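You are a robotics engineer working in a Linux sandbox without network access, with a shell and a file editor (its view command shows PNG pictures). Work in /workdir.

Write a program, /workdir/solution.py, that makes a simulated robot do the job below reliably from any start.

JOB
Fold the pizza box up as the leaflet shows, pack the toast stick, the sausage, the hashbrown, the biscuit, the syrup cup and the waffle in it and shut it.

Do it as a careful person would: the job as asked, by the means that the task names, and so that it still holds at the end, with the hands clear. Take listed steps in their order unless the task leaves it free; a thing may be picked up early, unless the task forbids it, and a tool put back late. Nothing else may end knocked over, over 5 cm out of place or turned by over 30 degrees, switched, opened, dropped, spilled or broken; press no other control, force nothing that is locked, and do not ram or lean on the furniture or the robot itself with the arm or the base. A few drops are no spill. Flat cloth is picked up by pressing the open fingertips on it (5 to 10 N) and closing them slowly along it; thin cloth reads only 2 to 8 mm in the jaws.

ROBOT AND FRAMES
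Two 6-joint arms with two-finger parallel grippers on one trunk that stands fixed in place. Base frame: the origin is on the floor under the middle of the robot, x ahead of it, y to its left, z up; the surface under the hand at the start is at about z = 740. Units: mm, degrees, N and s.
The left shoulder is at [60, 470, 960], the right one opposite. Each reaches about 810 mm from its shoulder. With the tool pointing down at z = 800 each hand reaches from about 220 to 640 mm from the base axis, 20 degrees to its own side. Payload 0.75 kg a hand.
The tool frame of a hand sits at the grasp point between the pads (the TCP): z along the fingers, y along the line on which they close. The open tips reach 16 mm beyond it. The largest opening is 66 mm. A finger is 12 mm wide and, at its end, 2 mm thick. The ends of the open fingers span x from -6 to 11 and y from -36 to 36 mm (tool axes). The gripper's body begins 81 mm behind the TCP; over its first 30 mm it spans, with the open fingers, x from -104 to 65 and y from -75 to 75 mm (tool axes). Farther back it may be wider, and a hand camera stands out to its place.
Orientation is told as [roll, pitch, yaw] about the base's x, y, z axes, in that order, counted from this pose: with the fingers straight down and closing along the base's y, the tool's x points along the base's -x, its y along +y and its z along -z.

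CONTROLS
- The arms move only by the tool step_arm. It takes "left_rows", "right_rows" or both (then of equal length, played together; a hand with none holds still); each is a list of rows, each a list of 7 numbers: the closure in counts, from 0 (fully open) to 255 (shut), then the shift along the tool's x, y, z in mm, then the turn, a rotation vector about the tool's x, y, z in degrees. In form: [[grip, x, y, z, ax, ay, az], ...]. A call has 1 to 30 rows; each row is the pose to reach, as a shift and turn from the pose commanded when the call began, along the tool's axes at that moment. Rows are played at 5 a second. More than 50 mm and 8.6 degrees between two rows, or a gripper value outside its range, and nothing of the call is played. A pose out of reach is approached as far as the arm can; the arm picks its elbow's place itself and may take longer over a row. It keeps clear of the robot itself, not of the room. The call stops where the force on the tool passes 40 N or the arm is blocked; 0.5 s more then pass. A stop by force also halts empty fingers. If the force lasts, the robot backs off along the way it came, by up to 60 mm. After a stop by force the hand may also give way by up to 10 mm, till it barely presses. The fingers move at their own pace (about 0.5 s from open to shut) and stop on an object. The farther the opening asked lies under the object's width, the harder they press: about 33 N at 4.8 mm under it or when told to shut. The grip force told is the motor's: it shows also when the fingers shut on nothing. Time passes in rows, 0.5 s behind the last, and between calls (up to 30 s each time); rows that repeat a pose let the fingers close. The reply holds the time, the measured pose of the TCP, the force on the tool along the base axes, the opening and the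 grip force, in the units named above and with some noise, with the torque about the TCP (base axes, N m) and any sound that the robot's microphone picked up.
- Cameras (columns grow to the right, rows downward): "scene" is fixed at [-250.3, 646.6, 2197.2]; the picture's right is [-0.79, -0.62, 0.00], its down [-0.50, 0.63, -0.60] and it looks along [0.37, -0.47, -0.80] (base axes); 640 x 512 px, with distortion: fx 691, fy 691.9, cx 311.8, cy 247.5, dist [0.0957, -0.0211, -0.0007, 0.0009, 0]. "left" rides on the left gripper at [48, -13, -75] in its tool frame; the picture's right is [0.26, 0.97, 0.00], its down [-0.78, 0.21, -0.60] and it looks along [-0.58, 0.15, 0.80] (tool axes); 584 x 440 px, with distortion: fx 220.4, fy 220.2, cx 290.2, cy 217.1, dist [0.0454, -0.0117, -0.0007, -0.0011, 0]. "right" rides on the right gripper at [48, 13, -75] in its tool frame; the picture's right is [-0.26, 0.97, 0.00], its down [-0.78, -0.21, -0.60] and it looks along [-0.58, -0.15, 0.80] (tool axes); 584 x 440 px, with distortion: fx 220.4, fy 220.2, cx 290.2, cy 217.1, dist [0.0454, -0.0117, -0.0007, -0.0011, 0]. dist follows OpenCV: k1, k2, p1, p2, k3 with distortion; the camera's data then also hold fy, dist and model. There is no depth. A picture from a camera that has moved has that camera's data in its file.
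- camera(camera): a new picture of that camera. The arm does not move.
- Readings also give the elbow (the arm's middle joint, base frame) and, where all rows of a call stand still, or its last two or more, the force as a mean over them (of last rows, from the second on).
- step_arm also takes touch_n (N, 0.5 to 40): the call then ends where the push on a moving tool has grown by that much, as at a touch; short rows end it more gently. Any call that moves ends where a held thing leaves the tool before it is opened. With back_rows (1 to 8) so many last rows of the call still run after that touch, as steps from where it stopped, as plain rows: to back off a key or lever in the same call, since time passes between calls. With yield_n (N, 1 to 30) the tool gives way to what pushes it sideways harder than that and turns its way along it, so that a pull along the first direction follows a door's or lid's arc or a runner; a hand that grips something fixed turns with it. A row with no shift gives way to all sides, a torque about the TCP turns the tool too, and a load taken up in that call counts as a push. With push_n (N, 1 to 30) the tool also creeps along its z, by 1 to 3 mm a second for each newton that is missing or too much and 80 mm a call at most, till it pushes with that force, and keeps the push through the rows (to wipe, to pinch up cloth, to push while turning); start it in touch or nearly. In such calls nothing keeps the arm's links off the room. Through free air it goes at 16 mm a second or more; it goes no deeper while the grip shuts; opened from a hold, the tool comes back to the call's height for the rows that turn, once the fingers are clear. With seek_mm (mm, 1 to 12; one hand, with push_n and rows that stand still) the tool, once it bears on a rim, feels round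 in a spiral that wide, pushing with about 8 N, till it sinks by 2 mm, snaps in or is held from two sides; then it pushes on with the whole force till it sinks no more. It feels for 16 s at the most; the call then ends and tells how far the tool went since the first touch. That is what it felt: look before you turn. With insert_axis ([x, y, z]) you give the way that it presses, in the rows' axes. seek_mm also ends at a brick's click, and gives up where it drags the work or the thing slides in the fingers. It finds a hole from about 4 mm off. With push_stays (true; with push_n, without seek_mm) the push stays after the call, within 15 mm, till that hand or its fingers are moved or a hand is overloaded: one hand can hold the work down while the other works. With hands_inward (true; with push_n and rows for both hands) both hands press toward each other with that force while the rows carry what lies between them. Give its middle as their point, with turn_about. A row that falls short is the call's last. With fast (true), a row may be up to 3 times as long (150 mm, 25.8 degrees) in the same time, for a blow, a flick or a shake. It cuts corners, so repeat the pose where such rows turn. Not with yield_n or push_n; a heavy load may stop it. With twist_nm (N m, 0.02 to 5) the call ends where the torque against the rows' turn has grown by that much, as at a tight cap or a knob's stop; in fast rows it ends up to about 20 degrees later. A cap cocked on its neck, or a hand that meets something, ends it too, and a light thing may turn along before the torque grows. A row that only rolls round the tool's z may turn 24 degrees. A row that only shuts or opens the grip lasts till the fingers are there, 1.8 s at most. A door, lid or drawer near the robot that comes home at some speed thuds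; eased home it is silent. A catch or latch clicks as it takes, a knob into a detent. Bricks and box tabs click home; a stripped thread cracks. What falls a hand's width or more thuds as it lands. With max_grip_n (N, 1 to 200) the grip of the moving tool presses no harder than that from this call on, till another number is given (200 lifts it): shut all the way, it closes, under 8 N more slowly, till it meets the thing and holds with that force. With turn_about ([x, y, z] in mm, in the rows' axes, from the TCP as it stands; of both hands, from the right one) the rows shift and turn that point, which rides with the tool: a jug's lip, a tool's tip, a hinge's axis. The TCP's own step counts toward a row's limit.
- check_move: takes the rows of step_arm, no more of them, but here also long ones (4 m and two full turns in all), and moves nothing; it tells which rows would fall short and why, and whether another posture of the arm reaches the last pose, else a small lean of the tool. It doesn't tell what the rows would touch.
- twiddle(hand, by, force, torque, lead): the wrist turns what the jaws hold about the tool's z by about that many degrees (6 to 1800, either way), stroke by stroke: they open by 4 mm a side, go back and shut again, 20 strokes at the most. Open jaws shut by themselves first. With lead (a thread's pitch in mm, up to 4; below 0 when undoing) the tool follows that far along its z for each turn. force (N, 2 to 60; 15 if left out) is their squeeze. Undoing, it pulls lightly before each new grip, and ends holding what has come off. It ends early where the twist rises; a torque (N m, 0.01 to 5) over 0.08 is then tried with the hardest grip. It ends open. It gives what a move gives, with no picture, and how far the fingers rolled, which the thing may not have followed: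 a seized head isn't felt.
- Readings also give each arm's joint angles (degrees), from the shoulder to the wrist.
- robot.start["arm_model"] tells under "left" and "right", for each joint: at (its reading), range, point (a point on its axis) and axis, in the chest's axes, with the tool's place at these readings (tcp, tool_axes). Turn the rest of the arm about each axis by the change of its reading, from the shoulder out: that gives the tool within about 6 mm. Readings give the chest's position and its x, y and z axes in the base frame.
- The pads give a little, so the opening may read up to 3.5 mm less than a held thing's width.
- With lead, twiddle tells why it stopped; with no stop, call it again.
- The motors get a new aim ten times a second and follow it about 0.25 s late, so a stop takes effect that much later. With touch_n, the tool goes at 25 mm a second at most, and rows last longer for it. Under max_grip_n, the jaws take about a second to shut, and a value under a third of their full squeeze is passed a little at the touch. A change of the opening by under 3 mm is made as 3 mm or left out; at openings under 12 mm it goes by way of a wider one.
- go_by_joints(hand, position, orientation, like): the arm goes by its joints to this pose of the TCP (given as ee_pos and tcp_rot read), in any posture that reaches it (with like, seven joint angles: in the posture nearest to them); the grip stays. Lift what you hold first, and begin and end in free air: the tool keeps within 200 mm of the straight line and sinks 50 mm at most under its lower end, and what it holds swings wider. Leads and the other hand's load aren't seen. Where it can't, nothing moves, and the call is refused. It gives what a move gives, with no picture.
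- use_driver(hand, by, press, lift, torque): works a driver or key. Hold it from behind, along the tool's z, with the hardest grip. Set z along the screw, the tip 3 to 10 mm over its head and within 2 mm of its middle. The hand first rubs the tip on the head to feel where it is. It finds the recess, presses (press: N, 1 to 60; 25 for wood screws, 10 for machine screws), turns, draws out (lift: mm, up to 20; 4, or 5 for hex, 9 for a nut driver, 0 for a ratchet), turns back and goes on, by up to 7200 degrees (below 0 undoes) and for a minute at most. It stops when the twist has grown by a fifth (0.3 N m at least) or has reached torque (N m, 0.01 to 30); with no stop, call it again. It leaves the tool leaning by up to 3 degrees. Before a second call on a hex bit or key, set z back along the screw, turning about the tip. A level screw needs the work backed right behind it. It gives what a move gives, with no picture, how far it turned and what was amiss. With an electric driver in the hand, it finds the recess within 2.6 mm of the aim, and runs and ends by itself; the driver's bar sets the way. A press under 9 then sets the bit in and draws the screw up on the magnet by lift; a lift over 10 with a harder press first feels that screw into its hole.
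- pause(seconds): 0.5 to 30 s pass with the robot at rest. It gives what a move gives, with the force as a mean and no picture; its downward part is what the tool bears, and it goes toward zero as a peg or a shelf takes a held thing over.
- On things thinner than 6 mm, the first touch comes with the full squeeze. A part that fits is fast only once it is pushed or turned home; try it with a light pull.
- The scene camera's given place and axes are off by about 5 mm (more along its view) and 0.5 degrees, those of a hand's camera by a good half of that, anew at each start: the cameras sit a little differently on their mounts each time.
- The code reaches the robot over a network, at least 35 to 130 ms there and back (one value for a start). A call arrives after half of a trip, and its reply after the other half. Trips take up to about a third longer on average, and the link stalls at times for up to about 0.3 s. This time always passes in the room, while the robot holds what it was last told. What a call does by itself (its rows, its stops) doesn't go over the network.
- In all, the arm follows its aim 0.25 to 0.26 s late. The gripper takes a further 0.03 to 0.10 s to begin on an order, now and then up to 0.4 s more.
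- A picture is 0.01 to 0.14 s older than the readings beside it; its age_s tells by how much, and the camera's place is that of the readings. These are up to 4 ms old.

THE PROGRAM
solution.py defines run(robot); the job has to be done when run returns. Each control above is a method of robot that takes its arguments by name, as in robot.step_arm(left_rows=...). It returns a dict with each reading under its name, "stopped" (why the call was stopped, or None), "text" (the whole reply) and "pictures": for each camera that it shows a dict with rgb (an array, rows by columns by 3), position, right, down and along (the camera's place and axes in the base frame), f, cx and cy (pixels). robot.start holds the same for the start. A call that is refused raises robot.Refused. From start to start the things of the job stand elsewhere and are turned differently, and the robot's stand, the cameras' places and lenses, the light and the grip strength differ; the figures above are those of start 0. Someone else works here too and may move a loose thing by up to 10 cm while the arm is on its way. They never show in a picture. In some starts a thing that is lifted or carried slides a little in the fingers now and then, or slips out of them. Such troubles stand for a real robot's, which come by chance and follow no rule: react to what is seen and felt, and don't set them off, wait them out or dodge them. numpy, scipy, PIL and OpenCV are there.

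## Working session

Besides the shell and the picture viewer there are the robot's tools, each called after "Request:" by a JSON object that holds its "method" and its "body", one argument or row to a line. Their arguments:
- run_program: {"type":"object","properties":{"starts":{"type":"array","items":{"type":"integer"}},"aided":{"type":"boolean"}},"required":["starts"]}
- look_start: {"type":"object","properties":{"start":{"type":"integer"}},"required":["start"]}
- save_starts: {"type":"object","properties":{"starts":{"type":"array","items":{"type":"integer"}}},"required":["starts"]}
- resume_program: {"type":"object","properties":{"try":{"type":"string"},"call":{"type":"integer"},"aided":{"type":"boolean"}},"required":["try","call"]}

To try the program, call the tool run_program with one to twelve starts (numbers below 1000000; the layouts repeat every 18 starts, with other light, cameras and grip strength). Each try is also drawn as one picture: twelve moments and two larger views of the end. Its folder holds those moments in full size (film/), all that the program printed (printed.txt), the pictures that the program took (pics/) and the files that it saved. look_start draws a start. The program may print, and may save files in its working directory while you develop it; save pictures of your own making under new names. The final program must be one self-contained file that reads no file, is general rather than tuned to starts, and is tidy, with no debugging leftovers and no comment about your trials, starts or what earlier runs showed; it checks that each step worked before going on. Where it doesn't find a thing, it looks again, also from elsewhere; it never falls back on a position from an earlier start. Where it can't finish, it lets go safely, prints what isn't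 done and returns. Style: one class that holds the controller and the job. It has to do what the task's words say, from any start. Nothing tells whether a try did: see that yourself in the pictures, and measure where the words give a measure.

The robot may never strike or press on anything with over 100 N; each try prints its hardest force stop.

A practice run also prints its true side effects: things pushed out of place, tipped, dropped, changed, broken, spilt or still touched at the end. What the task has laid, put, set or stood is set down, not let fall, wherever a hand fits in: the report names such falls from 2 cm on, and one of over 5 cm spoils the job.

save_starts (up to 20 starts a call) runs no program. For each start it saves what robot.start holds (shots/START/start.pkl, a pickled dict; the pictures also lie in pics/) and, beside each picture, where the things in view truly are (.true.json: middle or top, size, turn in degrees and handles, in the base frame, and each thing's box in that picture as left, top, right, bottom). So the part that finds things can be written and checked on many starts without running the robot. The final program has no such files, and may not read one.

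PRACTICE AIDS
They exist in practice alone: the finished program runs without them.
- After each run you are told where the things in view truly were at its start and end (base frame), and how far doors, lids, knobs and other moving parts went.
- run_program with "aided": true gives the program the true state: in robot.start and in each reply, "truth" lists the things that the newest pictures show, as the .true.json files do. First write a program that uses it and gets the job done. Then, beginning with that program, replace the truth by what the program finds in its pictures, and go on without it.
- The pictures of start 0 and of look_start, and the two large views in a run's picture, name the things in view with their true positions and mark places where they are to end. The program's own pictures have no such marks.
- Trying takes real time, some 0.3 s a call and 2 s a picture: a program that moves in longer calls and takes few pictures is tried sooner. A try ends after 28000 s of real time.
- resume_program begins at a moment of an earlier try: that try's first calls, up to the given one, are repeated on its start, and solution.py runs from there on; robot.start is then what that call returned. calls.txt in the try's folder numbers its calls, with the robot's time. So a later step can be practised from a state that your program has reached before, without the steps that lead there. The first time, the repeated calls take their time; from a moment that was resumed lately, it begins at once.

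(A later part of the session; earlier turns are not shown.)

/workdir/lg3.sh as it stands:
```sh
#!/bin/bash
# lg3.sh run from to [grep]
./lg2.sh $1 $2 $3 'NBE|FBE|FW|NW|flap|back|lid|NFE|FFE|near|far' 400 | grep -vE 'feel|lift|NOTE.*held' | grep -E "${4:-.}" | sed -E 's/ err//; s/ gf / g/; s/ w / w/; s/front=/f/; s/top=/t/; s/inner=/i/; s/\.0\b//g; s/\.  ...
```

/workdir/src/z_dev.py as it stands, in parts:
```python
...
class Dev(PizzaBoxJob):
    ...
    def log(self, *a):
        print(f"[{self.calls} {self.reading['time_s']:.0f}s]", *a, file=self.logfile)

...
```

```bash
cd /workdir; for s in 219 226 233 227; do echo "=== $s"; grep -nE 'RETRY|MARK (inner|ready|clamped|stage)|click|front [-0-9]' runs/077_start$s/log.txt | cut -c1-150 | tail -12; done; cat lg2.sh
```

```text
=== 219
164:[400 832s] MARK inner call 400
175:[424 891s] RETRY close_front the left hand's camera doesn't see the box
178:[430 912s] MARK ready call 430
179:[430 912s] front 1 0 0.18970463206359817
217:[483 1000s] RETRY close_front the front wall doesn't come up
220:[491 1023s] MARK ready call 491
221:[491 1023s] front 1 0 0.19272311626863697
256:[542 1102s] MARK clamped call 542
346:[598 1203s] RETRY close_front the front wall's tabs aren't in their slots
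349:[606 1226s] MARK ready call 606
350:[606 1226s] front 1 0 0.3600268157375097
376:[647 1289s] MARK clamped call 647
=== 226
2:[4 5s] MARK stage1 call 4
8:[15 26s] MARK stage2 call 15
60:[134 262s] MARK stage3 call 134
76:[171 364s] RETRY fold_easiest the arm stopped short: stopped in row 11 (right hand): the force on the tool passed its limit at 40 N (the readings a
90:[200 447s] MARK stage4 call 200
139:[340 695s] RETRY fold_easiest the inner panel doesn't stand
159:[387 776s] MARK inner call 387
170:[411 840s] MARK ready call 411
171:[411 840s] front 1 0 1.104864028714031
203:[455 913s] MARK clamped call 455
=== 233
2:[4 6s] MARK stage1 call 4
8:[15 27s] MARK stage2 call 15
60:[144 291s] MARK stage3 call 144
90:[214 485s] MARK stage4 call 214
129:[312 676s] MARK inner call 312
142:[342 758s] MARK ready call 342
143:[342 758s] front 1 0 1.3126027474732134
179:[389 837s] MARK clamped call 389
=== 227
2:[4 6s] MARK stage1 call 4
8:[15 27s] MARK stage2 call 15
56:[132 272s] MARK stage3 call 132
78:[177 412s] MARK stage4 call 177
127:[306 679s] RETRY fold_easiest the inner panel doesn't stand
139:[327 716s] MARK inner call 327
150:[351 780s] MARK ready call 351
151:[351 780s] front 1 0 9.408587900594773
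183:[401 862s] MARK clamped call 401
211:[420 894s] NOTE ['heard: click, click', 'stopped in row 2 (left hand): the held thing left the tool; the commanded pose is now the measured one']
#!/bin/bash
# lg2.sh rundir from [to] [drop-pattern] [width]
grep -v '^ ' /workdir/runs/$1/log.txt | awk -F'[[ ]' -v a=${2:-0} -v b=${3:-9999} '$2>=a && $2<=b' | sed -E "s/ +/ /g; s/\[ /[/g; s/ \]/]/g; s/, 74[12],/,/; s/, 0\)/)/; s/the commanded pose.*//; s/^\[([0-9]+) [0-9]+s\]/\1/; s/, /,/g; s/ box / /; s/ (${4:-NBE|FBE|FW|NW|flap})=[0-9]+//g; s/ tip \[[^]]*\]//" | cut -c1-${5:-170}
grep -A40 Traceback /workdir/runs/$1/log.txt | grep -E 'line|Error|Failed' | tail -5 | cut -c1-150
```

```bash
cd /workdir; ./lg3.sh 077_start226 411 480 | cut -c1-125 | head -75
```

```text
411 look left 132/11 d [-6 1.7 -0.8] t0~0/8 i96~1/56~2/73
411 look left 80/7 d [-6.3 1.5 -0.7] t0~0/8 i96~2/56~2/73
411 look left 125/8 d [-5.7 1 -0.8] t0~0/8 i96~2/56~2/73
411 look left 101/0 d [-6 0.9 -0.7] t0~0/8 i96~2/56~2/73
411 look left 45/4 d [-6.2 0.8 -0.7] t0~0/8 i96~2/56~2/73
411 MARK ready call 411
411 front 1 0 1.104864028714031
413 look left 58/7 d [-6.4 0.6 -0.6] t0~0/8 i96~2/56~2/73
439 go [149 15 33 66] [152.4 11.6] [-0.5 3.6 -3.6] w66.1 g0.1 F [1.5 0.1 -1.4] (320,-159,-5) t8 i56 f19
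440 go [142 25 38 66] [143.2 22.9] [0.9 0.9 -2.2] w66.1 g0.1 F [0.1 2 -3.3] (320,-159,-5) t8 i56 f33
441 go [133 33 42 66] [135.9 30.3] [1.7 2.5 -3.1] w66.1 g0 F [1.9 -0 -3.7] (320,-159,-5) t8 i56 f43
442 go [123 39 46 66] [127.8 35.7] [2.1 4.5 -3.2] w66.1 g0 F [1.9 1.5 -5] (320,-159,-5) t8 i56 f54
443 go [114 40 50 66] [113.1 44.6] [1.3 -0.9 4.4] w66.1 g0 F [-0.1 2.2 -2.7] (320,-159,-5) t8 i56 f77
444 go [107 40 53 66] [106.5 43] [0.8 -0.5 2.9] w66.1 g0 F [-0.6 4.6 -0.2] (320,-159,-5) t8 i56 f86
445 go [103 38 54 66] [102.3 40.4] [1 -0.5 1.9] w66.1 g0 F [-2.2 6.2 1.4] (320,-159,-5) t8 i56 f91
446 go [101 38 54 66] [102.7 38.5] [0.2 1.5 -0.1] w66.1 g0 F [-0.8 3.8 -0.4] (320,-159,-5) t8 i56 f90
447 go [98 38 54 66] [102.2 36.9] [0.8 3.8 -1.7] w66.1 g0.1 F [-1.4 6.7 0.5] (320,-159,-5) t8 i56 f91
448 go [95 38 54 66] [101.1 36.9] [1.6 5.7 -1.7] w66.1 g0 F [-2.5 10.3 1.6] (320,-159,-5) t8 i56 f92
449 go [101 35 54 66] [101.7 36.1] [0.2 0.5 1.2] w66.1 g0.1 F [-1.3 4.9 -0.8] (320,-159,-5) t8 i56 f92
450 go [101 33 52 54] [102.6 31.3] [-1 1 -1.5] w54.9 g2 F [-0.3 4.2 0.3] (320,-159,-5) t8 i62 f90
451 go [101 32 50 45] [101.9 32.5] [0 1.2 -0.1] w43.4 g2.6 F [-0.2 5.9 1.9] (320,-160,-5) t10 i72 f92
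452 go [101 31 48 38] [101.8 31.9] [0.7 1 0.5] w37 g2.5 F [-0.7 7.2 1.7] (320,-160,-5) t12 i85 f92
453 go [101 30 48 32] [101.4 32.2] [0.7 -0.7 3.5] w35.3 g11.6 F [-0.8 5.8 8.2] (320,-160,-5) t11 i88 f92
454 go [101 30 48 26] [101.7 32.1] [0.5 -1.9 5.3] w34.2 g12.5 F [0.8 5.2 10.1] (320,-160,-5) t10 i91 f91
455 MARK clamped call 455
461 push (58,39) 0 [-0.8 -0.3 2] w45.1 g0.1 F [-0.6 0.8 0.3] (320,-163,-5) t15 i108 f88
461 press 12 [102.8 27.8] [-1.2 1.3 -4.9] w33 g2 F [1.5 -0.9 5.2] (320,-163,-5) t15 i108 f88
462 push (66,30) 1 [0.1 -0 1.8] w45.1 g0.4 F [0.4 -1.2 3.4] (321,-159,-5) t17 i117 f90
462 press 12 [103.5 23.7] [-5.8 2 -9.3] w32.5 g0.1 F [-0.7 -0.5 1.5] (321,-159,-5) t17 i117 f90
463 push (75,23) 5 [2.9 -1.1 4.8] w45.1 g0.1 F [0.2 -7.5 6.4] (324,-155,-5) t24 i118 f90
463 press 12 [107.6 21.1] [-3.8 6 -11.8] w32.8 g0.9 F [-1.5 7 3.3] (324,-155,-5) t24 i118 f90
464 push (83,19) 7 [4.9 -1.8 3.8] w45.1 g0.1 F [0.1 -10.4 3.5] (326,-153,-5) t35 i118 f90
464 press 12 [109.2 20.6] [-1.5 7.5 -12.3] w33 g1.4 F [-2.9 12.3 5.2] (326,-153,-5) t35 i118 f90
465 push (91,17) 8 [2.2 -3 -0.9] w45.1 g0 F [1.4 -7.1 0.8] (326,-153,-5) t43 i123 f90
465 press 12 [109 20.7] [-1.4 7.4 -12.2] w32.8 g1.1 F [0.9 8 4.1] (326,-153,-5) t43 i123 f90
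466 push (91,17) 8 [-0 -1.7 -0.6] w45.1 g0 F [-0.1 -5.8 1.2] (326,-153,-5) t46 i122 f90
466 press 15 [108.9 20.4] [-1.6 7.3 -12.6] w32.8 g1.5 F [0.8 8.3 4.1] (326,-153,-5) t46 i122 f90
467 push (91,17) 8 [-2.1 -0.5 -0.4] w45.1 g0 F [-1.1 -5.4 0.4] (325,-154,-5) t51 i121 f90
467 press 18 [107.9 18] [-3.7 6.2 -14.9] w33 g2 F [0.7 5.7 5.7] (325,-154,-5) t51 i121 f90
468 push (91,17) 8 [-2.4 -0.2 -0.2] w45.1 g0.1 F [0.1 -4.3 0.9] (325,-154,-5) t52 i121 f90
468 press 21 [108 17.5] [-4 6.2 -15.3] w33.3 g3.6 F [1.5 3.4 5.9] (325,-154,-5) t52 i121 f90
469 push (91,17) 8 [-3.1 0.8 -0.1] w45.1 g0 F [-0.4 -4.2 0] (325,-154,-5) t53 i121 f90
469 press 24 [108 16.4] [-4.1 6.1 -16.2] w33.9 g5.4 F [1.5 3.7 10.4] (325,-154,-5) t53 i121 f90
470 push (91,17) 8 [-3.6 1 0.1] w45.1 g0.1 F [-0.2 -4 1.2] (325,-154,743,-5,1) t54 i120 f90
470 press 27 [108.3 15.3] [-4.8 6.3 -17.3] w33.9 g5.6 F [3.9 0.5 10.3] (325,-154,743,-5,1) t54 i120 f90
473 push (91,17) 8 [-3.3 2.5 1.6] w45.1 g0.1 F [-0.3 -3.5 0.5] (324,-151,757,-5,9) t54 i116 f90
473 press 30 [110.3 7] [-9.1 8.4 -26] w33.3 g6.2 F [1.9 2.6 11.1] (324,-151,757,-5,9) t54 i116 f90
474 push (91,17) 8 [-3.8 2.8 1.7] w45.1 g0.1 F [0.2 -2 -0.7] (324,-151,757,-5,9) t55 i116 f90
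474 press 33 [110.3 6.6] [-9.3 8.2 -26.2] w33.6 g6.9 F [2 2.9 13.8] (324,-151,757,-5,9) t55 i116 f90
475 push (91,17) 8 [-4.1 3 1.8] w45.1 g0.1 F [0.2 -2.6 -1] (324,-151,757,-5,9) t55 i116 f90
475 press 36 [110.2 6.4] [-9.6 8.1 -26.5] w33.6 g7.4 F [2.8 0.3 15.4] (324,-151,757,-5,9) t55 i116 f90
476 push (91,17) 8 [-4.3 3.2 1.9] w45.1 g0.1 F [0.1 -2.2 1] (324,-151,758,-5,10) t55 i115 f90
476 press 39 [110.6 5.3] [-10.5 8.5 -27.6] w33.6 g6.9 F [4.6 -2.9 14.9] (324,-151,758,-5,10) t55 i115 f90
477 push (91,17) 8 [-4.5 3.4 2] w45.1 g0 F [-0 -2.7 -0.1] (324,-150,759,-4,10) t56 i114 f90
477 press 42 [111 3.6] [-11.9 8.7 -29.2] w33.9 g8.5 F [2.6 -1 17.2] (324,-150,759,-4,10) t56 i114 f90
478 push (91,17) 8 [-4.7 4.1 2] w45.1 g0.1 F [-0.1 -1.8 0.5] (324,-149,760,-4,11) t56 i112 f90
478 press 45 [111 2] [-13.3 8.8 -31] w33.6 g6.5 F [3.1 -1.2 19.8] (324,-149,760,-4,11) t56 i112 f90
480 push (91,17) 8 [-4.8 4.4 2.2] w45.1 g0 F [-1 -3.7 0.7] (325,-151,763,-5,11) t57 i117 f90
480 press 8 [108.9 5] [-11.3 6.6 -27.6] w34.2 g7.7 F [0.6 2.8 -3.2] (325,-151,763,-5,11) t57 i117 f90
```

```bash
cd /workdir; ./lg3.sh 077_start227 351 430 | cut -c1-125 | head -70
```

```text
351 look left 114/0 d [-5.1 -2.8 -1] t0~0/4~2/71
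351 look left 108/0 d [-5 -3 -1] t0~0/4~2/71
351 look left 85/6 d [-5.3 -3.3 -0.9] t0~0/4~2/71
351 look left 118/0 d [-5.6 -3.1 -0.8] t0~0/4~2/71
351 look left 107/2 d [-5.7 -3 -0.8] t0~0/4~1/71
351 MARK ready call 351
351 front 1 0 9.408587900594773
353 look left 111/0 d [-5.9 -2.6 -0.7] t0~0/4~2/71
383 go [149 15 33 66] [150.3 13.7] [1 1.5 -1.5] w66 g0.1 F [1.2 -0.8 -1.6] (354,-228,-2) f23 t4 i62
384 go [142 25 38 66] [145.1 21.3] [0.1 2.8 -3.8] w66 g0 F [1.7 -0.7 -2.4] (354,-228,-2) f31 t4 i62
385 go [133 33 42 66] [135 30.9] [1.2 1.6 -2.5] w66 g0 F [0.8 -0.5 -2.7] (354,-228,-2) f45 t4 i62
386 go [123 39 46 66] [127.1 34.2] [2.8 3.6 -4.9] w66 g0.5 F [1.3 1.4 -4.8] (354,-228,-2) f55 t4 i62
387 go [114 40 50 66] [115.5 41.4] [2 1.3 0.9] w66 g0.1 F [0.3 1.6 -3.3] (354,-228,-2) f75 t4 i62
388 go [107 40 53 66] [105.4 45.2] [2 -1.3 5.3] w66 g0 F [1.4 1.7 -0.9] (354,-228,-2) f89 t4 i62
389 go [103 38 54 66] [103.4 41.5] [5.7 0.7 3.1] w66 g0.5 F [1 5.4 -1.4] (354,-228,-2) f91 t4 i62
390 go [101 38 54 66] [103.2 41.6] [5.7 2 3.1] w66 g0.4 F [1.2 5 -0.3] (354,-228,-2) f92 t4 i62
391 go [98 38 54 66] [102.5 41.4] [6.5 4.3 2.9] w66 g0 F [-1.3 8.4 0.2] (354,-228,-2) f93 t4 i62
392 go [103 35 54 66] [104.2 35.8] [2.8 1.5 0.7] w66 g0 F [0.5 4.8 -1.5] (354,-228,-2) f91 t4 i62
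393 go [103 33 52 54] [104.6 32.6] [2.3 1.7 -0.3] w54.5 g1.2 F [0.3 3.2 -0.2] (354,-228,-2) f91 t4 i66
394 go [103 32 50 45] [104 32.7] [2.9 1.3 0.6] w44.9 g1.5 F [0.3 3.6 2.4] (354,-228,-2) f91 t6 i77
397 go [103 31 48 38] [100.7 32.1] [-0.7 -1.6 0.9] w37.3 g0.9 F [3.3 -1 0.4] (351,-232,-1) f90 t7 i93
398 go [103 30 48 32] [100.6 31.3] [-1.1 -2.3 1.9] w33.3 g9.2 F [2.8 -1 2.2] (351,-232,-1) f90 t8 i103
399 go [103 30 48 26] [100.8 32.7] [-1.9 -3.3 4.5] w30.7 g8.9 F [2.1 -0.1 5.1] (351,-232,-1) f90 t8 i106
400 go [103 30 48 21] [100.4 32.9] [-2 -4.8 6.1] w29.4 g9.9 F [3.7 -2.4 6.4] (351,-232,-1) f90 t8 i108
401 MARK clamped call 401
407 push (58,39) 0 [1.7 -0.5 0.3] w44.9 g0.1 F [-0.6 -0.2 -0.1] (350,-234,-1) f89 t10 i115
407 press 12 [100.1 31.9] [-1.3 0 -1.4] w28.4 g3 F [0.7 -0.9 6.5] (350,-234,-1) f89 t10 i115
408 push (66,30) 1 [2.4 -2 2.5] w44.9 g0.1 F [-1 -3.3 4.4] (351,-232,-2) f90 t18 i117
408 press 12 [101.6 28.6] [-1.4 1.5 -4.9] w28.1 g2.1 F [0.7 0.4 5.1] (351,-232,-2) f90 t18 i117
409 push (75,23) 5 [6.1 -3.1 5.2] w45.5 g1.8 F [-2.8 -8.1 7.8] (353,-228,-2) f90 t26 i118
409 press 12 [104.9 26.8] [1.3 4.8 -6.8] w28.1 g2.4 F [-1.4 7.7 5.2] (353,-228,-2) f90 t26 i118
410 push (83,19) 7 [6.9 -4.6 4] w44.9 g0.1 F [-0.2 -10.8 4.7] (354,-227,-2) f90 t38 i120
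410 press 12 [105.2 26.7] [2.1 5.1 -6.8] w28.1 g2.6 F [0 8.8 7.4] (354,-227,-2) f90 t38 i120
411 push (91,17) 8 [4.8 -6.8 -2.7] w44.9 g0 F [0.4 -10.3 1.3] (354,-227,-2) f90 t48 i123
411 press 12 [105.2 26.7] [2.1 5.1 -6.8] w28.1 g2.1 F [1.4 5.1 6.3] (354,-227,-2) f90 t48 i123
412 push (91,17) 8 [1.3 -3.6 -2.5] w44.9 g0 F [-0.3 -6.3 1.3] (354,-227,-2) f90 t54 i122
412 press 15 [105.4 26.1] [2.1 5.2 -7.4] w28.4 g2.5 F [0.8 6.9 7.9] (354,-227,-2) f90 t54 i122
413 push (91,17) 8 [0.3 -2.5 -2.4] w44.9 g0 F [0.7 -7 0.7] (354,-227,-2) f90 t57 i121
413 press 18 [105.5 25.6] [1.6 5.3 -7.7] w28.7 g4.4 F [3.3 2.4 8.5] (354,-227,-2) f90 t57 i121
414 push (91,17) 8 [-1 -1.3 -2.3] w44.9 g0.1 F [0.1 -5.9 0.3] (354,-227,743,-2,1) f90 t60 i119
414 press 21 [105.6 24] [1.5 5.1 -9.2] w29 g9.7 F [-0.4 8.2 15.1] (354,-227,743,-2,1) f90 t60 i119
415 push (91,17) 8 [-0.9 -1.1 -2.2] w44.9 g0.1 F [-0.6 -7 0.5] (354,-227,743,-2,1) f90 t61 i119
415 press 24 [105.5 23.8] [1.5 5.1 -9.3] w29 g9.3 F [1.5 5.9 17.8] (354,-227,743,-2,1) f90 t61 i119
416 push (91,17) 8 [-0.9 -1 -2.2] w44.9 g0 F [-0.4 -7.6 -0.3] (354,-227,744,-2,1) f90 t61 i119
416 press 27 [105.6 23.7] [1.5 5.2 -9.4] w29 g8.9 F [2.1 5.5 19.1] (354,-227,744,-2,1) f90 t61 i119
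417 push (91,17) 8 [-1.2 -0.3 -2] w44.9 g0.1 F [-0.1 -6 1] (354,-227,744,-2,2) f90 t65 i115
417 press 30 [106.4 22.5] [1 5.8 -10.6] w29.4 g9.6 F [1.9 4.7 19.8] (354,-227,744,-2,2) f90 t65 i115
418 push (91,17) 8 [-1.1 -0.2 -1.9] w44.9 g0.1 F [-0.3 -6.3 0.1] (354,-227,744,-2,2) f90 t66 i114
418 press 33 [106.2 22.2] [0.9 5.6 -10.9] w29.4 g10.2 F [1.6 5.7 23.2] (354,-227,744,-2,2) f90 t66 i114
419 push (91,17) 8 [-1.2 0.1 -1.8] w44.9 g0.1 F [-0.2 -5.4 1.6] (354,-226,745,-2,2) f90 t79 i101
419 press 36 [107 20.9] [0.5 6.4 -12.2] w29.4 g10.6 F [1.2 3.6 23] (354,-226,745,-2,2) f90 t79 i101
425 MARK end call 425
```

```bash
cd /workdir; for s in 217 219 220 224 225 226 227 228 229 230 231 233; do echo "== $s: $(grep -E 'crease (near|far) |\] swept|\] leant' runs/077_start$s/log.txt | awk -F'[[ ]' '$2<'$(grep 'MARK stage3' runs/077_start$s/log.txt | awk '{print $NF}') | sed -E 's/.*crease (near|far) .* ([-0-9]+)$/\1:\2/; s/.*(swept|leant).* (far|near)=([0-9]+) .*(far|near)=([0-9]+).*/\1(\3,\5)/; s/.*(swept|leant).* (far|near)=([0-9]+).*/\1(\3)/' | tr '\n' ' ')"; echo "      $(grep -E 'crease inner|\] swept|\] leant|\] rolled' runs/077_start$s/log.txt | awk -F'[[ ]' '$2>'$(grep 'MARK stage4' runs/077_start$s/log.txt | awk '{print $NF}')' && $2<='$(grep 'MARK inner' runs/077_start$s/log.txt | awk '{print $NF}') | sed -E 's/.*crease inner .* ([-0-9]+)$/\1/; s/.*\] (s)wept.* top=([-0-9]+).* inner=([0-9]+).*/s(\2,\3)/; s/.*\] (l|r)(eant|olled).* inner=([0-9]+).*/\1(\3)/; s/^\[.*\] (s|l|r).*/\1(?)/' | tr '\n' ' ')"; done
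```

```text
== 217: near:0 near:10 near:27 leant(138) near:70 swept(138) near:82 far:0 far:10 far:29 leant(82,129) 
      0 r(26) 7 r(35) 12 r(39) 14 r(44) 21 r(53) 26 r(69) l(116) 66 
== 219: far:0 far:4 far:10 far:23 far:35 leant(132) far:72 swept(138) far:85 near:0 near:10 near:29 leant(84,134) near:70 swept(84,136) 
      0 r(27) 5 r(35) 10 r(38) 13 r(43) 15 r(47) 0 r(54) 24 r(58) 29 r(99) l(114) 62 s(?) 89 
== 220: near:0 near:11 near:29 leant(136) near:70 swept(141) near:88 far:0 far:6 far:22 far:37 leant(88,130) far:71 swept(87,139) 
      0 r(26) 7 r(35) 12 r(40) 0 r(44) 20 r(51) 0 r(50) 31 r(85) l(119) 63 
== 224: far:0 far:5 far:11 far:26 leant(129) far:70 swept(139) far:86 near:0 near:10 near:28 leant(86,127) 
      0 r(27) 7 r(37) 13 r(41) 16 r(44) 0 r(56) 25 r(72) l(112) 92 
== 225: near:0 near:11 near:30 leant(128) near:93 far:0 far:9 far:24 far:38 leant(66,130) far:69 swept(66,136) 
      0 r(27) 7 r(37) 12 r(45) 18 r(53) 25 r(63) 33 r(81) l(138) 70 
== 226: near:0 near:9 near:29 leant(133) near:71 swept(141) near:87 far:0 far:10 far:23 far:35 leant(87,133) far:72 swept(87,138) 
      0 r(?) 2 r(25) 9 r(27) 10 r(28) 0 r(36) 16 r(35) 41 r(41) 0 14 r(38) 19 r(45) 26 r(58) 41 r(82) l(113) 96 
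== 227: near:0 near:11 near:30 leant(134) near:74 swept(141) near:88 far:0 far:11 far:29 leant(87,133) far:70 swept(87,138) 
      0 r(26) 6 r(37) 13 r(44) 17 r(48) 46 s(3,54) 0 r(8) 15 r(53) 38 r(59) 29 r(63) 33 r(119) l(121) 66 
== 228: far:0 far:5 far:20 far:34 leant(132) far:70 swept(138) far:86 near:0 near:10 near:27 leant(132,85) 
      0 r(29) 8 r(39) 13 r(46) 0 r(54) 23 r(60) 33 r(108) l(108) 63 
== 229: near:0 near:10 near:31 leant(137) near:69 swept(141) near:88 far:0 far:9 far:26 far:46 swept(88,120) far:7 far:16 far:34 leant(88,129) far:71 swept(88,140) far:-17 far:0 far:19 leant(87,22) far:18 far:40 leant(87,135) far:-21 far:66 swept(87,141) far:-13 far:20 leant(87) far:15 far:35 leant(87,134) far:-16 far:61 swept(87,140) 
      0 r(24) 5 r(36) 13 r(45) 19 r(53) 27 r(64) 34 r(23) l(23) 14 r(49) 0 r(57) 26 r(66) 41 r(90) l(119) 94 
== 230: near:0 near:10 near:26 leant(130) near:95 far:0 far:1 far:19 far:36 leant(69,129) far:66 swept(69,136) 
      0 r(15) 1 r(20) 10 r(23) 15 r(25) 0 r(30) 19 r(33) 0 r(39) 22 r(54) l(99) 58 s(18,138) 95 
== 231: near:0 near:12 near:31 near:42 leant(136) near:71 swept(141) near:88 far:0 far:5 far:19 far:34 leant(87,129) far:71 swept(87,139) 
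      0 r(?) 0 r(22) 5 r(27) 8 r(36) 14 r(37) 41 r(43) 28 r(12) l(12) 11 r(40) 0 r(45) 21 r(53) 48 29 r(64) l(104) 94 
== 233: near:0 near:8 near:24 leant(130) near:66 swept(141) near:87 far:0 far:9 far:25 far:38 leant(87,137) far:71 swept(86,137) 
      0 r(28) 8 r(38) 14 r(37) 15 r(44) 12 r(49) 18 r(54) 42 r(81) l(110) 93 
```

```bash
cd /workdir; cat src/c_vision.py
```

```text
    # ------------------------------------------------------------------ seeing

    def shoot(self, name):
        """A new picture, with the joint angles and the mount of the camera that took it."""
        picture = dict(self.call("camera", camera=name)["pictures"][name], name=name)
        picture["rgb"] = tinted(picture["rgb"], self.gains.get(name, 1))
        if name in HANDS:
            tip, tool = self.read_pose(name)
            picture["joints"] = self.read_joints(name)
            picture["mount"] = ((picture["position"] - tip) @ tool, tool.T @ camera_axes(picture))
            picture["opening"] = self.reading[name + "_width"]
        return picture

    def camera_pose(self, picture, state=None):
        """The camera's true place and axes."""
        state = self.state if state is None else state
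        name = picture["name"]
        if name == "scene":
            return picture["position"] + state[SCENE][:3], turn(state[SCENE][3:]) @ camera_axes(picture)
        tip, tool = forward(name, picture["joints"] + state[JOINTS[name]])
        tool = turn(state[WOBBLE][3:]) @ tool @ turn(state[MOUNT[name]])
        place, axes = picture["mount"]
        return tip + state[WOBBLE][:3] + tool @ (place + self.camera_shift[name]), tool @ axes

    def project(self, picture, points, state=None):
        place, axes = self.camera_pose(picture, state)
        return pixels(picture, (points - place) @ axes)

    def sight_fingers(self, pictures):
        """Finds how a hand's camera sits, from the edges of the open fingers in its pictures."""
        lines = []
        for s in (-1, 1):
            lines += [((2.5, 33 * s, 0), (-3.5, 33 * s, 0), Z), ((-5.6, 33 * s, -4.7), (-9.6, 33 * s, -57.7), -X),
                      ((6.05, 37.6 * s, -4.7), (10.9, 46.9 * s, -27.7), Y * s)]
        points = np.concatenate([np.linspace(a, b, 8) for a, b, _ in lines])
        ways = np.repeat([unit(vec(*b) - vec(*a)) for a, b, _ in lines], 8, 0)
        outs = np.repeat([out for _, _, out in lines], 8, 0)
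        first = pictures[0]
        red = np.mean([cv2.GaussianBlur(p["rgb"][..., 0].astype(np.float32), (0, 0), 0.7) for p in pictures], 0)
        place, axes = first["mount"]
        shift = vec(0, 0, -1.7)

        def seen(offset, at=points):
            return pixels(first, (at - place - offset) @ axes)

        for span in (18, 10, 5, 3):
            spot = seen(shift)
            normal = unit(seen(shift, points + ways) - spot)[:, ::-1] * [-1, 1]
            normal *= np.sign(((seen(shift, points + outs) - spot) * normal).sum(1))[:, None]
            steps = np.arange(-span - 2, span + 2.01, 0.25)
            line = sample(red, spot[:, None] + steps[:, None] * normal[:, None])
            rise = (line[:, 12:-4] - line[:, 4:-12]) / (line[:, :-16] + 30)
            found = rise.max(1) > 0.25
            target = spot + steps[8:-8][rise.argmax(1), None] * normal
            for _ in range(5):
                miss = ((target - seen(shift)) * normal).sum(1)
                slope = np.stack([((seen(shift + d) - seen(shift)) * normal).sum(1) for d in np.eye(3)], 1)
                weight = found / (1 + (miss / max(0.5, span / 5)) ** 2)
                shift = shift + np.linalg.solve(slope.T @ (slope * weight[:, None]) + np.eye(3) / 50,
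                                                slope.T @ (weight * miss) - shift / 50)
        self.camera_shift[first["name"]] = shift

    def learn_colours(self, pictures):
        """Balances a camera's white on the card, in these pictures too, and notes the colour of the table's wood."""
        name = pictures[0]["name"]
        card = np.concatenate([p["rgb"][self.silhouette(p, self.state, PANELS) > 0] for p in pictures]).astype(float)
        card = card[(card.min(1) > 70) & (card.max(1) < 250) & (card[:, 0] < 1.6 * card[:, 2])]
        if len(card) < 500:
            raise Failed(f"the {name} camera doesn't see the box")
        gains = CARD_COLOUR * np.median(card[:, 1:2] / card, 0)
        self.gains[name] = self.gains.get(name, 1) * gains
        for picture in pictures:
            picture["rgb"] = tinted(picture["rgb"], gains)
        colours = np.array([self.colours(picture["rgb"], 1.5) for picture in pictures])
        wooden = (colours[..., 0] > 0.25) & (colours[..., 1] > 0.3) & (colours[..., 2] > np.log(50))
        self.wood[name] = np.median(colours[wooden], 0)

    def calibrate(self, pictures):
        """Learns how a hand and its camera sit, from views of the box."""
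        self.sight_fingers(pictures)
        self.learn_colours(pictures)
        good = 0
        for picture in pictures:
            with suppress(Failed):
                self.observe(picture)
                good += 1
        if good < 3:
            raise Failed(f"the {pictures[0]['name']} hand's camera doesn't see the box")

    def top_view(self, picture, height, corner, size, scale):
        """The picture as seen from straight above at that height; rows run along x, columns along y."""
        x, y = np.meshgrid(*(corner[i] + np.arange(0, size[i], scale) for i in (0, 1)), indexing="ij")
        place, axes = self.camera_pose(picture)
        points = (np.stack([x, y, np.full_like(x, height)], -1) - place) @ axes
        spot = pixels(picture, points).astype(np.float32)
        spot[np.hypot(points[..., 0], points[..., 1]) > 1.8 * points[..., 2]] = -9
        return cv2.remap(picture["rgb"], spot[..., 0], spot[..., 1], cv2.INTER_LINEAR)

    def find_blank(self, picture):
        """Finds the flat blank anywhere on the table; tells how well it matches, from 0 to 1."""
        corner, scale, half = vec(-250, -1150), 5.0, 72
        view = self.top_view(picture, TABLE + CARD, corner, (1400, 2100), scale).astype(np.float32)
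        warmth = np.log((view[..., 0] + 8) / (view[..., 2] + 8))
        card = ((warmth < 0.42) & (view[..., 2] > 85)).astype(np.float32)
        wood = ((warmth > 0.55) & (view[..., 0] > 60)).astype(np.float32)
        middle = vec(0, -90, 0)
        best = (-1,)
        for yaw in range(-180, 180, 3):
            shape = np.zeros((2 * half + 1,) * 2, np.uint8)
            for *_, outline in PANELS.values():
                points = (np.c_[outline, np.zeros(len(outline))] - middle) @ turn(Z * yaw).T / scale + half
                cv2.fillPoly(shape, [np.round(points[:, 1::-1]).astype(np.int32)], 1)
            rim = cv2.dilate(shape, np.ones((7, 7))) - shape
            score = cv2.matchTemplate(card - wood, np.float32(shape / shape.sum() - 0.5 * rim / rim.sum()),
                                      cv2.TM_CCORR) / 1.5
            row, column = np.unravel_index(score.argmax(), score.shape)
            best = max(best, (score.max(), yaw, row, column))
        score, yaw, row, column = best
        self.state[BOX] = [*(corner + (vec(row, column) + half) * scale - (turn(Z * yaw) @ middle)[:2]), yaw]
        self.forget(BOX, [15, 15, 3])
        return score

    def map_table(self, pictures):
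        """Maps how far each place lies from the table's rim and from the things that stand on it."""
        views = [self.top_view(picture, TABLE, MAP_CORNER, MAP_SIZE, MAP_STEP) for picture in pictures]
        blank = np.zeros(views[0].shape[:2], np.uint8)
        for *_, outline in PANELS.values():
            corners = np.array([self.at(x, y, 0)[:2] for x, y in outline])
            cv2.fillPoly(blank, [np.int32((corners - MAP_CORNER)[:, ::-1] / MAP_STEP + 0.5)], 1)
        around = cv2.dilate(blank, np.ones((21, 21))) > blank
        table = cv2.dilate(blank, np.ones((5, 5)))
        for view in views:
            red, green, blue = cv2.split(cv2.GaussianBlur(view.astype(np.float32), (0, 0), 0.7) + 8)
            hue, warm = np.log(red / green), np.log(red / blue) > PALE
            table |= (warm & (red > 0.6 * np.median(red[around & warm]))
                      & (np.abs(hue - np.median(hue[around & warm])) < 0.17))
        parts = cv2.connectedComponents(cv2.morphologyEx(table, cv2.MORPH_OPEN, np.ones((7, 7))))[1]
        table = parts == np.median(parts[blank > 0])
        unseen = cv2.dilate(np.uint8(~views[0].any(-1)), np.ones((5, 5))) > 0
        free = table | unseen & (depth_map(table) > -70)
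        free[:int(np.median(table[:, blank.any(0)].argmax(0))) + 6] = True
        self.room, self.support = depth_map(free), depth_map(table)

    def forget(self, where, spread):
        """Widens the doubt about a part of the state."""
        index = np.atleast_1d(np.arange(STATE_SIZE)[where])
        self.covariance[index, index] += np.square(spread)

    def assume(self, name, angle, spread):
        """Takes a fold to be at an angle, whatever was thought of it."""
        self.covariance[FOLD[name], :] = self.covariance[:, FOLD[name]] = 0
        self.state[FOLD[name]] = angle
        self.forget(FOLD[name], spread)

    def edge_points(self, state, local):
        poses = panel_poses(state)
        points = np.zeros_like(local)
        for name, (rotation, shift) in poses.items():
            mine = EDGE_PANEL == name
            points[mine] = local[mine] @ rotation.T + shift
        return points

    def hidden(self, eye, points, state):
        """Which of the box's edge points don't show: on a flat crease, or behind a food or another panel."""
        covered = (EDGE_FOLD >= 0) & (state[EDGE_FOLD] < 60)
        for name, pose in self.things.items():
            if name in PACKING:
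                size, corner = THINGS[name][:2]
                for height in (pose[2] + 3, pose[2] + size[2]):
                    share = (height - eye[2]) / (points[:, 2] - eye[2])
                    hit = (eye + (points - eye) * share[:, None] - pose[:3]) @ turn(Z * pose[3])
                    covered |= (share > 0) & (share < 1.05) & (outline_distance(hit, size, corner) < 8)
        for name, (rotation, shift) in panel_poses(state).items():
            a, b = (eye - shift) @ rotation - Z * CARD / 2, (points - shift) @ rotation - Z * CARD / 2
            crosses = (a[2] * b[:, 2] < 0) & (np.abs(b[:, 2]) > CARD / 2 + 0.5) & (EDGE_PANEL != name)
            outline = np.float32(PANELS[name][3])
            for i in np.flatnonzero(crosses & ~covered):
                hit = a + (b[i] - a) * a[2] / (a[2] - b[i, 2])
                covered[i] = cv2.pointPolygonTest(outline, (hit[0], hit[1]), True) > -3
        return covered

    @staticmethod
    def tints(picture):
        """The picture's blue, in which card is bright, and its warmth, in which wood is."""
        rgb = cv2.GaussianBlur(picture["rgb"].astype(np.float32), (0, 0), 0.7)
        return rgb[..., 2], np.log((rgb[..., 0] + 8) / (rgb[..., 2] + 8))

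    def search(self, picture, panels, step):
        """The state with the box moved, by some steps of that many mm, to where its outline best parts card from wood."""
        blue, warmth = self.tints(picture)
        card, wood = (warmth < PALE) & (blue > 55), warmth > WARM
        eye, axes = self.camera_pose(picture)
        points = self.edge_points(self.state, EDGE_PLACE + Z * CARD / 2)
        out = self.edge_points(self.state, EDGE_PLACE + Z * CARD / 2 + EDGE_OUT) - points
        pick = np.flatnonzero(~self.hidden(eye, points, self.state) & np.isin(EDGE_PANEL, panels))[::2]
        ray = unit(points - eye)
        out = unit(out - ray * (out * ray).sum(1, keepdims=True))
        margin = (0.7 * step + 2 * np.linalg.norm(points - eye, axis=1) / picture["f"])[:, None]
        steps = np.arange(-10, 11)
        shifts = np.stack(np.meshgrid(steps, steps, [0]), -1).reshape(-1, 1, 3)
        middle, best = self.at(0, 0, 0), (-np.inf,)
        for yaw in np.arange(-8, 9) * 0.35 * step:
            spots = []
            for side in (-1, 1):
                moved = ((points + side * margin * out)[pick] - middle) @ turn(Z * yaw).T + middle + shifts * step
                ahead = (moved - eye) @ axes
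                spot = np.round(pixels(picture, ahead)).astype(int)
                inside = np.all((spot >= 0) & (spot < card.shape[::-1]), -1) & in_view(ahead)
                spots.append((spot[..., 1] * inside, spot[..., 0] * inside))
            score = ((card[spots[0]] & wood[spots[1]]).sum(1) - 0.5 * (wood[spots[0]] & inside).sum(1)
                     - 0.5 * np.linalg.norm(shifts[:, 0], axis=1) - 1.5 * abs(yaw) / step)
            best = max(best, (score.max(), *shifts[score.argmax(), 0, :2] * step, yaw))
        state = self.state.copy()
        state[BOX] += best[1:]
        return state

    def silhouette(self, picture, state, panels):
        """The part of the picture that these panels cover, less a narrow rim."""
        eye, axes = self.camera_pose(picture, state)
        poses, mask = panel_poses(state), np.zeros(picture["rgb"].shape[:2], np.uint8)
        for name in panels:
            corners, (rotation, shift) = np.array(PANELS[name][3]), poses[name]
            rim = np.concatenate(np.linspace(corners, np.roll(corners, -1, 0), 12, axis=1))
            ahead = (rim @ rotation[:, :2].T + shift - eye) @ axes
            if in_view(ahead).sum() > 2:
                cv2.fillPoly(mask, [np.int32(pixels(picture, ahead[in_view(ahead)]) + 0.5)], 1)
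        return np.float32(cv2.erode(mask, np.ones((5, 5))))

    def fit_edges(self, picture, state, prior, panels):
        """Fits the state, from a guess, to the cut edges of these panels."""
        blue, warmth = self.tints(picture)
        trust = np.linalg.inv(self.covariance)
        loose = np.diag(self.covariance) > 1e-4
        for limit in (24, 14, 8, 5, 3, 3):
            eye, axes = self.camera_pose(picture, state)
            floor = self.edge_points(state, EDGE_PLACE)
            up = self.edge_points(state, EDGE_PLACE + Z) - floor
            local = EDGE_PLACE + np.outer(((eye - floor) * up).sum(1) > 0, Z * CARD)

            def seen(state, at=local):
                return self.project(picture, self.edge_points(state, at), state)

            spot = seen(state)
            normal = unit(seen(state, local + EDGE_WAY) - spot)[:, ::-1] * [-1, 1]
            normal *= np.sign(((seen(state, local + EDGE_OUT) - spot) * normal).sum(1))[:, None]
            slope = np.zeros((len(spot), STATE_SIZE))
            slope[:, loose] = np.stack([((seen(state + d) - spot) * normal).sum(1) / 0.01
                                        for d in np.eye(STATE_SIZE)[loose] * 0.01], 1)
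            points = self.edge_points(state, local)
            visible = (np.isin(EDGE_PANEL, panels) & in_view((points - eye) @ axes) & ~self.hidden(eye, points, state)
                       & np.all((spot > 4) & (spot < vec(*blue.shape[::-1]) - 5), 1))
            doubt = np.sqrt(np.einsum("ij,jk,ik->i", slope, self.covariance, slope))
            span = np.minimum(limit, 3 + 3 * doubt)[:, None]
            steps = np.arange(-limit - 4, limit + 4.01, 0.5)
            where = spot[:, None] + steps[:, None] * normal[:, None]
            b, w = sample(blue, where), sample(warmth, where)
            steps = steps[8:-8]
            fall = b[:, 6:-10] - b[:, 10:-6]
            card_ends = (w[:, 2:-14] < PALE) & (b[:, 2:-14] > 55) & (np.maximum(w[:, 13:-3], w[:, 16:]) > w[:, 2:-14] + 0.25)
            score = fall * card_ends * (np.abs(steps) <= span) * (1 - 0.3 * (steps / span) ** 2)
            k, i = score[:, 1:-1].argmax(1) + 1, np.arange(len(spot))
            before, peak, after = fall[i, k - 1], fall[i, k], fall[i, k + 1]
            usable = visible & (score[i, k] > 12) & (peak >= before) & (peak >= after)
            miss = steps[k] + 0.25 * (before - after) / np.minimum(before - 2 * peak + after, -1e-6)
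            step = np.zeros(STATE_SIZE)
            for round_ in range(6):
                noise = max(0.5, limit / (3 + 1.5 * round_))
                weight = usable * 0.2 / noise ** 2 / (1 + ((miss - slope @ step) / noise) ** 2) ** 2
                posterior = np.linalg.inv(slope.T @ (slope * weight[:, None]) + trust)
                step = posterior @ (slope.T @ (weight * miss) - trust @ (state - prior))
            state = state + step
        wrong = (visible & (w[:, :6].min(1) > WARM) & (b[:, :6].min(1) > 15)
                 & (sample(self.silhouette(picture, state, panels), where[:, 2]) > 0.5))
        return Fit(state, (posterior + posterior.T) / 2, (usable & (np.abs(miss - slope @ step) < 1.2)).sum(), wrong.sum())

    def observe(self, picture, least=16):
        """Corrects the state by a picture of the box, trying several guesses where the doubt is wide."""
        self.state[WOBBLE] = 0
        self.covariance[WOBBLE, :] = self.covariance[:, WOBBLE] = 0
        self.forget(WOBBLE, [0.7, 0.7, 0.7, 0.2, 0.2, 0.2])
        for index in FOLD.values():  # a standing panel may have crept
            if self.state[index] > 20 and self.covariance[index, index] > FIXED:
                self.covariance[index, index] = max(self.covariance[index, index], 5)
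        doubt = np.sqrt(np.diag(self.covariance))
        unsure = [name for name in CREASES if doubt[FOLD[name]] > 10]
        panels = [name for name in PANELS if not any(name in family(other) for other in unsure)]
        guesses = [self.state] + [self.search(picture, panels, step)
                                  for step, least in ((3.5, 1), (11.0, 10)) if doubt[BOX][2] > least]

        def best_of(fits):
            return max(fits, key=lambda fit: fit.right - fit.wrong)

        best = known = best_of(self.fit_edges(picture, guess, self.state, panels) for guess in guesses)
        for name in unsure:
            panels += [name] + [other for other in family(name) if other not in unsure]
            folds, angles = (LID, LID_POSES) if name == "lid" else ([FOLD[name]], [[0], [35], [65], [90]])
            guesses = np.tile([best.state, self.state], (len(angles) + 1, 1, 1))
            guesses[1:, :, folds] = np.array(angles)[:, None]
            best = best_of(self.fit_edges(picture, guess, prior, panels) for guess, prior in guesses)
        self.seen(picture, best)
        for fit in (best, known):
            if fit.right >= least + 3 * fit.wrong:
                self.state, self.covariance = fit.state, fit.covariance
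                return
        raise Failed("the box isn't where it was")

    # ------------------------------------------------------------------ the box's frame

    def at(self, x, y, z):
        """A point of the box's frame in the base frame."""
        return turn(Z * self.state[BOX][2]) @ vec(x, y, z) + vec(*self.state[BOX][:2], TABLE)

    def way(self, x, y, z):
        return turn(Z * self.state[BOX][2]) @ vec(x, y, z)

    def local(self, point):
        return (point - self.at(0, 0, 0)) @ turn(Z * self.state[BOX][2])

    def tool(self, along, closing):
        """Tool axes with the fingers along one direction of the box's frame, closing along another."""
        z = unit(self.way(*along))
        x = unit(np.cross(self.way(*closing), z))
        return np.array([x, np.cross(z, x), z]).T
```

```bash
cd /workdir; ./lg2.sh 077_start229 60 230 'NBE|FBE|FW|NW|flap' 150 | grep -E 'look|crease|RETRY|place|swept|leant' | head -40
```

```text
60 look right 118/0 d [-3.7 1. 0.2] near=69~1/69
60 crease near 0 1 -10 46.0 69
68 swept 156 inset 42.3 39.0 err [-4.5 1.8 5.9] w 22.5 gf 7.3 F [-3.9 -3.9 24.1] (518,-325,-26) NFE=-8 near=141 NBE=-8
73 look right 98/13 d [-4.1 1.2 0.2] near=88~1/88 NFE=0~0/-12~0/-12
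73 crease near 0 1 -10 46.0 88
73 place [-24. 60. -36.] 35 11 now 61 room 25
79 look right 118/0 d [-5.2 1.1 0.]~0/-12
79 place [0. 0. 0.] 13 11 now 13 room 21
81 look right 76/0 d [-4.1 0.5 -0.] 
81 crease far 0 -1 0 46.0 0
97 look right 76/0 d [-2.1 0.8 0.] far=9~1/10
97 crease far 0 -1 0 46.0 9
108 look right 75/0 d [-0.9 1.3 -0.] far=26~1/27
108 crease far 0 -1 0 46.0 26
124 look right 79/0 d [-2.1 0.8 -0.2] far=46~2/46
124 crease far 0 -1 0 46.0 46
129 swept 156 inset 23.2 14.7 err [9.1 -1. 2.] w 12.2 gf 4.1 F [4. -1.7 18.6] (491,-260,-61) near=88 far=120
134 look right 54/6 d [-2.4 0.7 -0.5] far=7~2/68
134 crease far 0 -1 0 46.0 7
146 RETRY fold_easiest the arm stopped short: stopped in row 4 (right hand): the force on the tool passed its limit at 40 N (the readings are from aft
150 look right 129/4 d [-4.3 0.7 -0.] far=16~1/18 NFE=0~0/-12~0/-12
150 place [0. 0. 0.] 19 13 now 19 room 15
152 look right 100/0 d [-3.8 0.2 -0.]~0/-12
152 crease far -60 -1 0 46.0 16
164 look right 80/0 d [-1.5 0.5 -0.2] far=34~2/33~0/-12
164 crease far -60 -1 0 46.0 34
173 leant err [5.7 -0.8 -0.4] w 6.2 gf 0.9 F [3.4 1.7 9.6] (500,-270,-64) near=88 NBE=-12 FBE=-1 far=129
177 look right 65/0 d [-1.8 0.4 0.3] far=71~1/71~0/-12
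177 crease far -60 -1 0 46.0 71
183 swept 156 inset 42.3 37.3 err [5.8 1.6 4.4] w 21.4 gf 7.2 F [2.7 -3.3 21.7] (498,-267,-64) near=88 NBE=-12 FBE=-6 far=140 FFE=-6
188 look right 63/0 d [-2.4 0.5 0.] far=-17~1/86 FFE=0~0/-8~0/-8~0/-12
188 crease far -60 -1 0 46.0 -17
204 look right 24/0 d [-12.3 24.3 0.9] far=69~8/22~0/-12
204 crease far -60 -1 0 46.0 0
221 look right 105/5 d [-3.5 0.5 0.1] far=19~1/21~0/-12
221 crease far -60 -1 0 46.0 19
230 leant err [8.8 -4.8 -2.] w 1.2 gf 0.1 F [2.8 -2.3 16.1] (504,-294,-67) near=87 NBE=-12 FBE=-1 far=22 FFE=-2
```

```bash
cd /workdir; cat v/lib.py | head -40; python3 - <<'E'
import re,glob
n=0
for f in sorted(glob.glob('runs/077_start*/log.txt')):
    out=[]
    for l in open(f):
        if ' look ' not in l: continue
        for name,e,sd,t in re.findall(r'(\w+)=(-?\d+)~(\d+)/(-?\d+)',l):
            if int(sd)>0 and name in('near','far','inner','NW','FW','flap','front'):
                n+=1
                if abs(int(e)-int(t))>9: out.append(f"{l[1:].split()[0]}:{name}={e}~{sd}/{t}")
    print(f[9:17],' '.join(out[:14]))
print(n)
E
```

```text
import glob,pickle,sys,json,types
exec(''.join(open(f).read()+'\n' for f in sorted(glob.glob('/workdir/src/[a-x]_*.py'))))
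np.set_printoptions(suppress=True, precision=2, linewidth=200)
def job_of(start):
    return PizzaBoxJob(types.SimpleNamespace(start=start))
def shot(run, k=0):
    f=sorted(glob.glob(f'/workdir/runs/{run}/shot*.pkl'))[k] if isinstance(k,int) else f'/workdir/runs/{run}/shot{k}.pkl'
    pic,state,cov,shift,truth,calls=pickle.load(open(f,'rb'))
    j=job_of({}); j.state,j.covariance,j.camera_shift=state,cov,shift
    return j,pic,truth
def truth_of(k):
    d=json.load(open(glob.glob(f'/workdir/shots/{k}/pics/*scene.true.json')[0]))
    return {t['name']:t for t in (d if isinstance(d,list) else d['things'])}
start217 113:far=99~1/68 125:far=99~2/67 148:far=76~2/63 154:far=76~2/63 166:far=75~2/63 172:far=75~2/63 174:far=73~2/63 261:far=86~2/68 267:far=86~2/68 279:far=86~2/68 279:far=86~2/68 279:far=86~2/68 279:far=86~2/68 279:far=86~2/68
start219 348:inner=10~11/22 608:front=8~1/54
start220 278:inner=36~8/26 404:inner=60~2/20
start224 137:near=93~1/70 139:near=93~2/70 150:near=93~2/70 186:near=77~5/67 190:near=77~5/67 199:near=77~5/64 205:near=77~5/64 207:near=77~5/64 222:near=77~5/64 235:near=77~5/64 246:near=77~5/64 258:inner=39~8/21 258:near=77~5/64 273:near=77~5/64
start225 57:near=93~2/67 59:near=93~2/67 61:near=93~2/67 111:near=93~2/66 120:near=93~2/66 122:near=93~2/66 135:near=77~4/65 146:near=77~4/65 158:near=77~4/65 164:near=86~2/67 174:near=77~4/64 180:near=86~2/67 182:near=86~2/67 194:near=86~2/67
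start226 297:inner=41~5/16 311:inner=62~3/18 328:inner=69~3/10 373:inner=41~2/29 411:inner=96~1/56 411:inner=96~2/56 411:inner=96~2/56 411:inner=96~2/56 411:inner=96~2/56 413:inner=96~2/56
start227 238:inner=46~2/22 248:inner=80~3/31 267:inner=56~2/18 281:inner=38~2/25 294:inner=57~3/30
start228 145:near=93~2/70 147:near=93~2/70 207:near=77~6/64 214:near=86~2/70 216:near=86~2/70 230:near=86~2/70 246:near=86~2/70 257:near=86~2/70 273:near=86~2/70 285:near=86~2/70 302:near=86~2/70 308:near=86~2/70 314:near=86~2/70 326:near=86~2/70
start229 134:far=7~2/68 188:far=-17~1/86 204:far=69~8/22 263:far=-21~1/67 290:far=-13~2/85 320:far=88~5/21 350:far=-16~2/63 517:inner=59~7/15 534:inner=7~12/22 600:inner=94~2/60 600:inner=94~2/60 600:inner=94~2/60 600:inner=94~2/60 600:inner=94~2/60
start230 57:near=95~1/70 63:near=95~2/70 65:near=95~2/70 81:near=95~2/70 94:near=95~2/69 109:near=95~2/69 123:near=95~2/69 134:near=95~2/69 136:near=95~2/69 148:near=77~4/67 159:near=77~5/67 171:near=77~5/67 183:near=77~5/67 189:near=86~2/70
start231 290:inner=41~6/14 319:inner=54~3/13 338:inner=-2~7/17 369:inner=48~7/26 399:inner=94~1/53 429:inner=94~2/53 429:inner=94~2/53 429:inner=94~2/53 429:inner=94~2/53 429:inner=94~2/53 431:inner=94~2/53
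start233 263:inner=42~4/15 301:inner=42~3/27 342:inner=93~2/55 342:inner=93~2/55 342:inner=93~2/55 342:inner=93~2/55 342:inner=93~1/55 344:inner=93~2/55
573
```

```bash
cd /workdir; python3 - <<'E'
import cv2,numpy as np
fs=['077_start225/ov_0057','077_start230/ov_0057','077_start226/ov_0297','077_start233/ov_0312']
ims=[cv2.resize(cv2.imread(f'runs/{f}_look.png'),(876,660),interpolation=cv2.INTER_AREA) for f in fs]
cv2.imwrite('v/a.png',np.vstack([np.hstack(ims[:2]),np.hstack(ims[2:])]))
E
```

```text
(no output)
```

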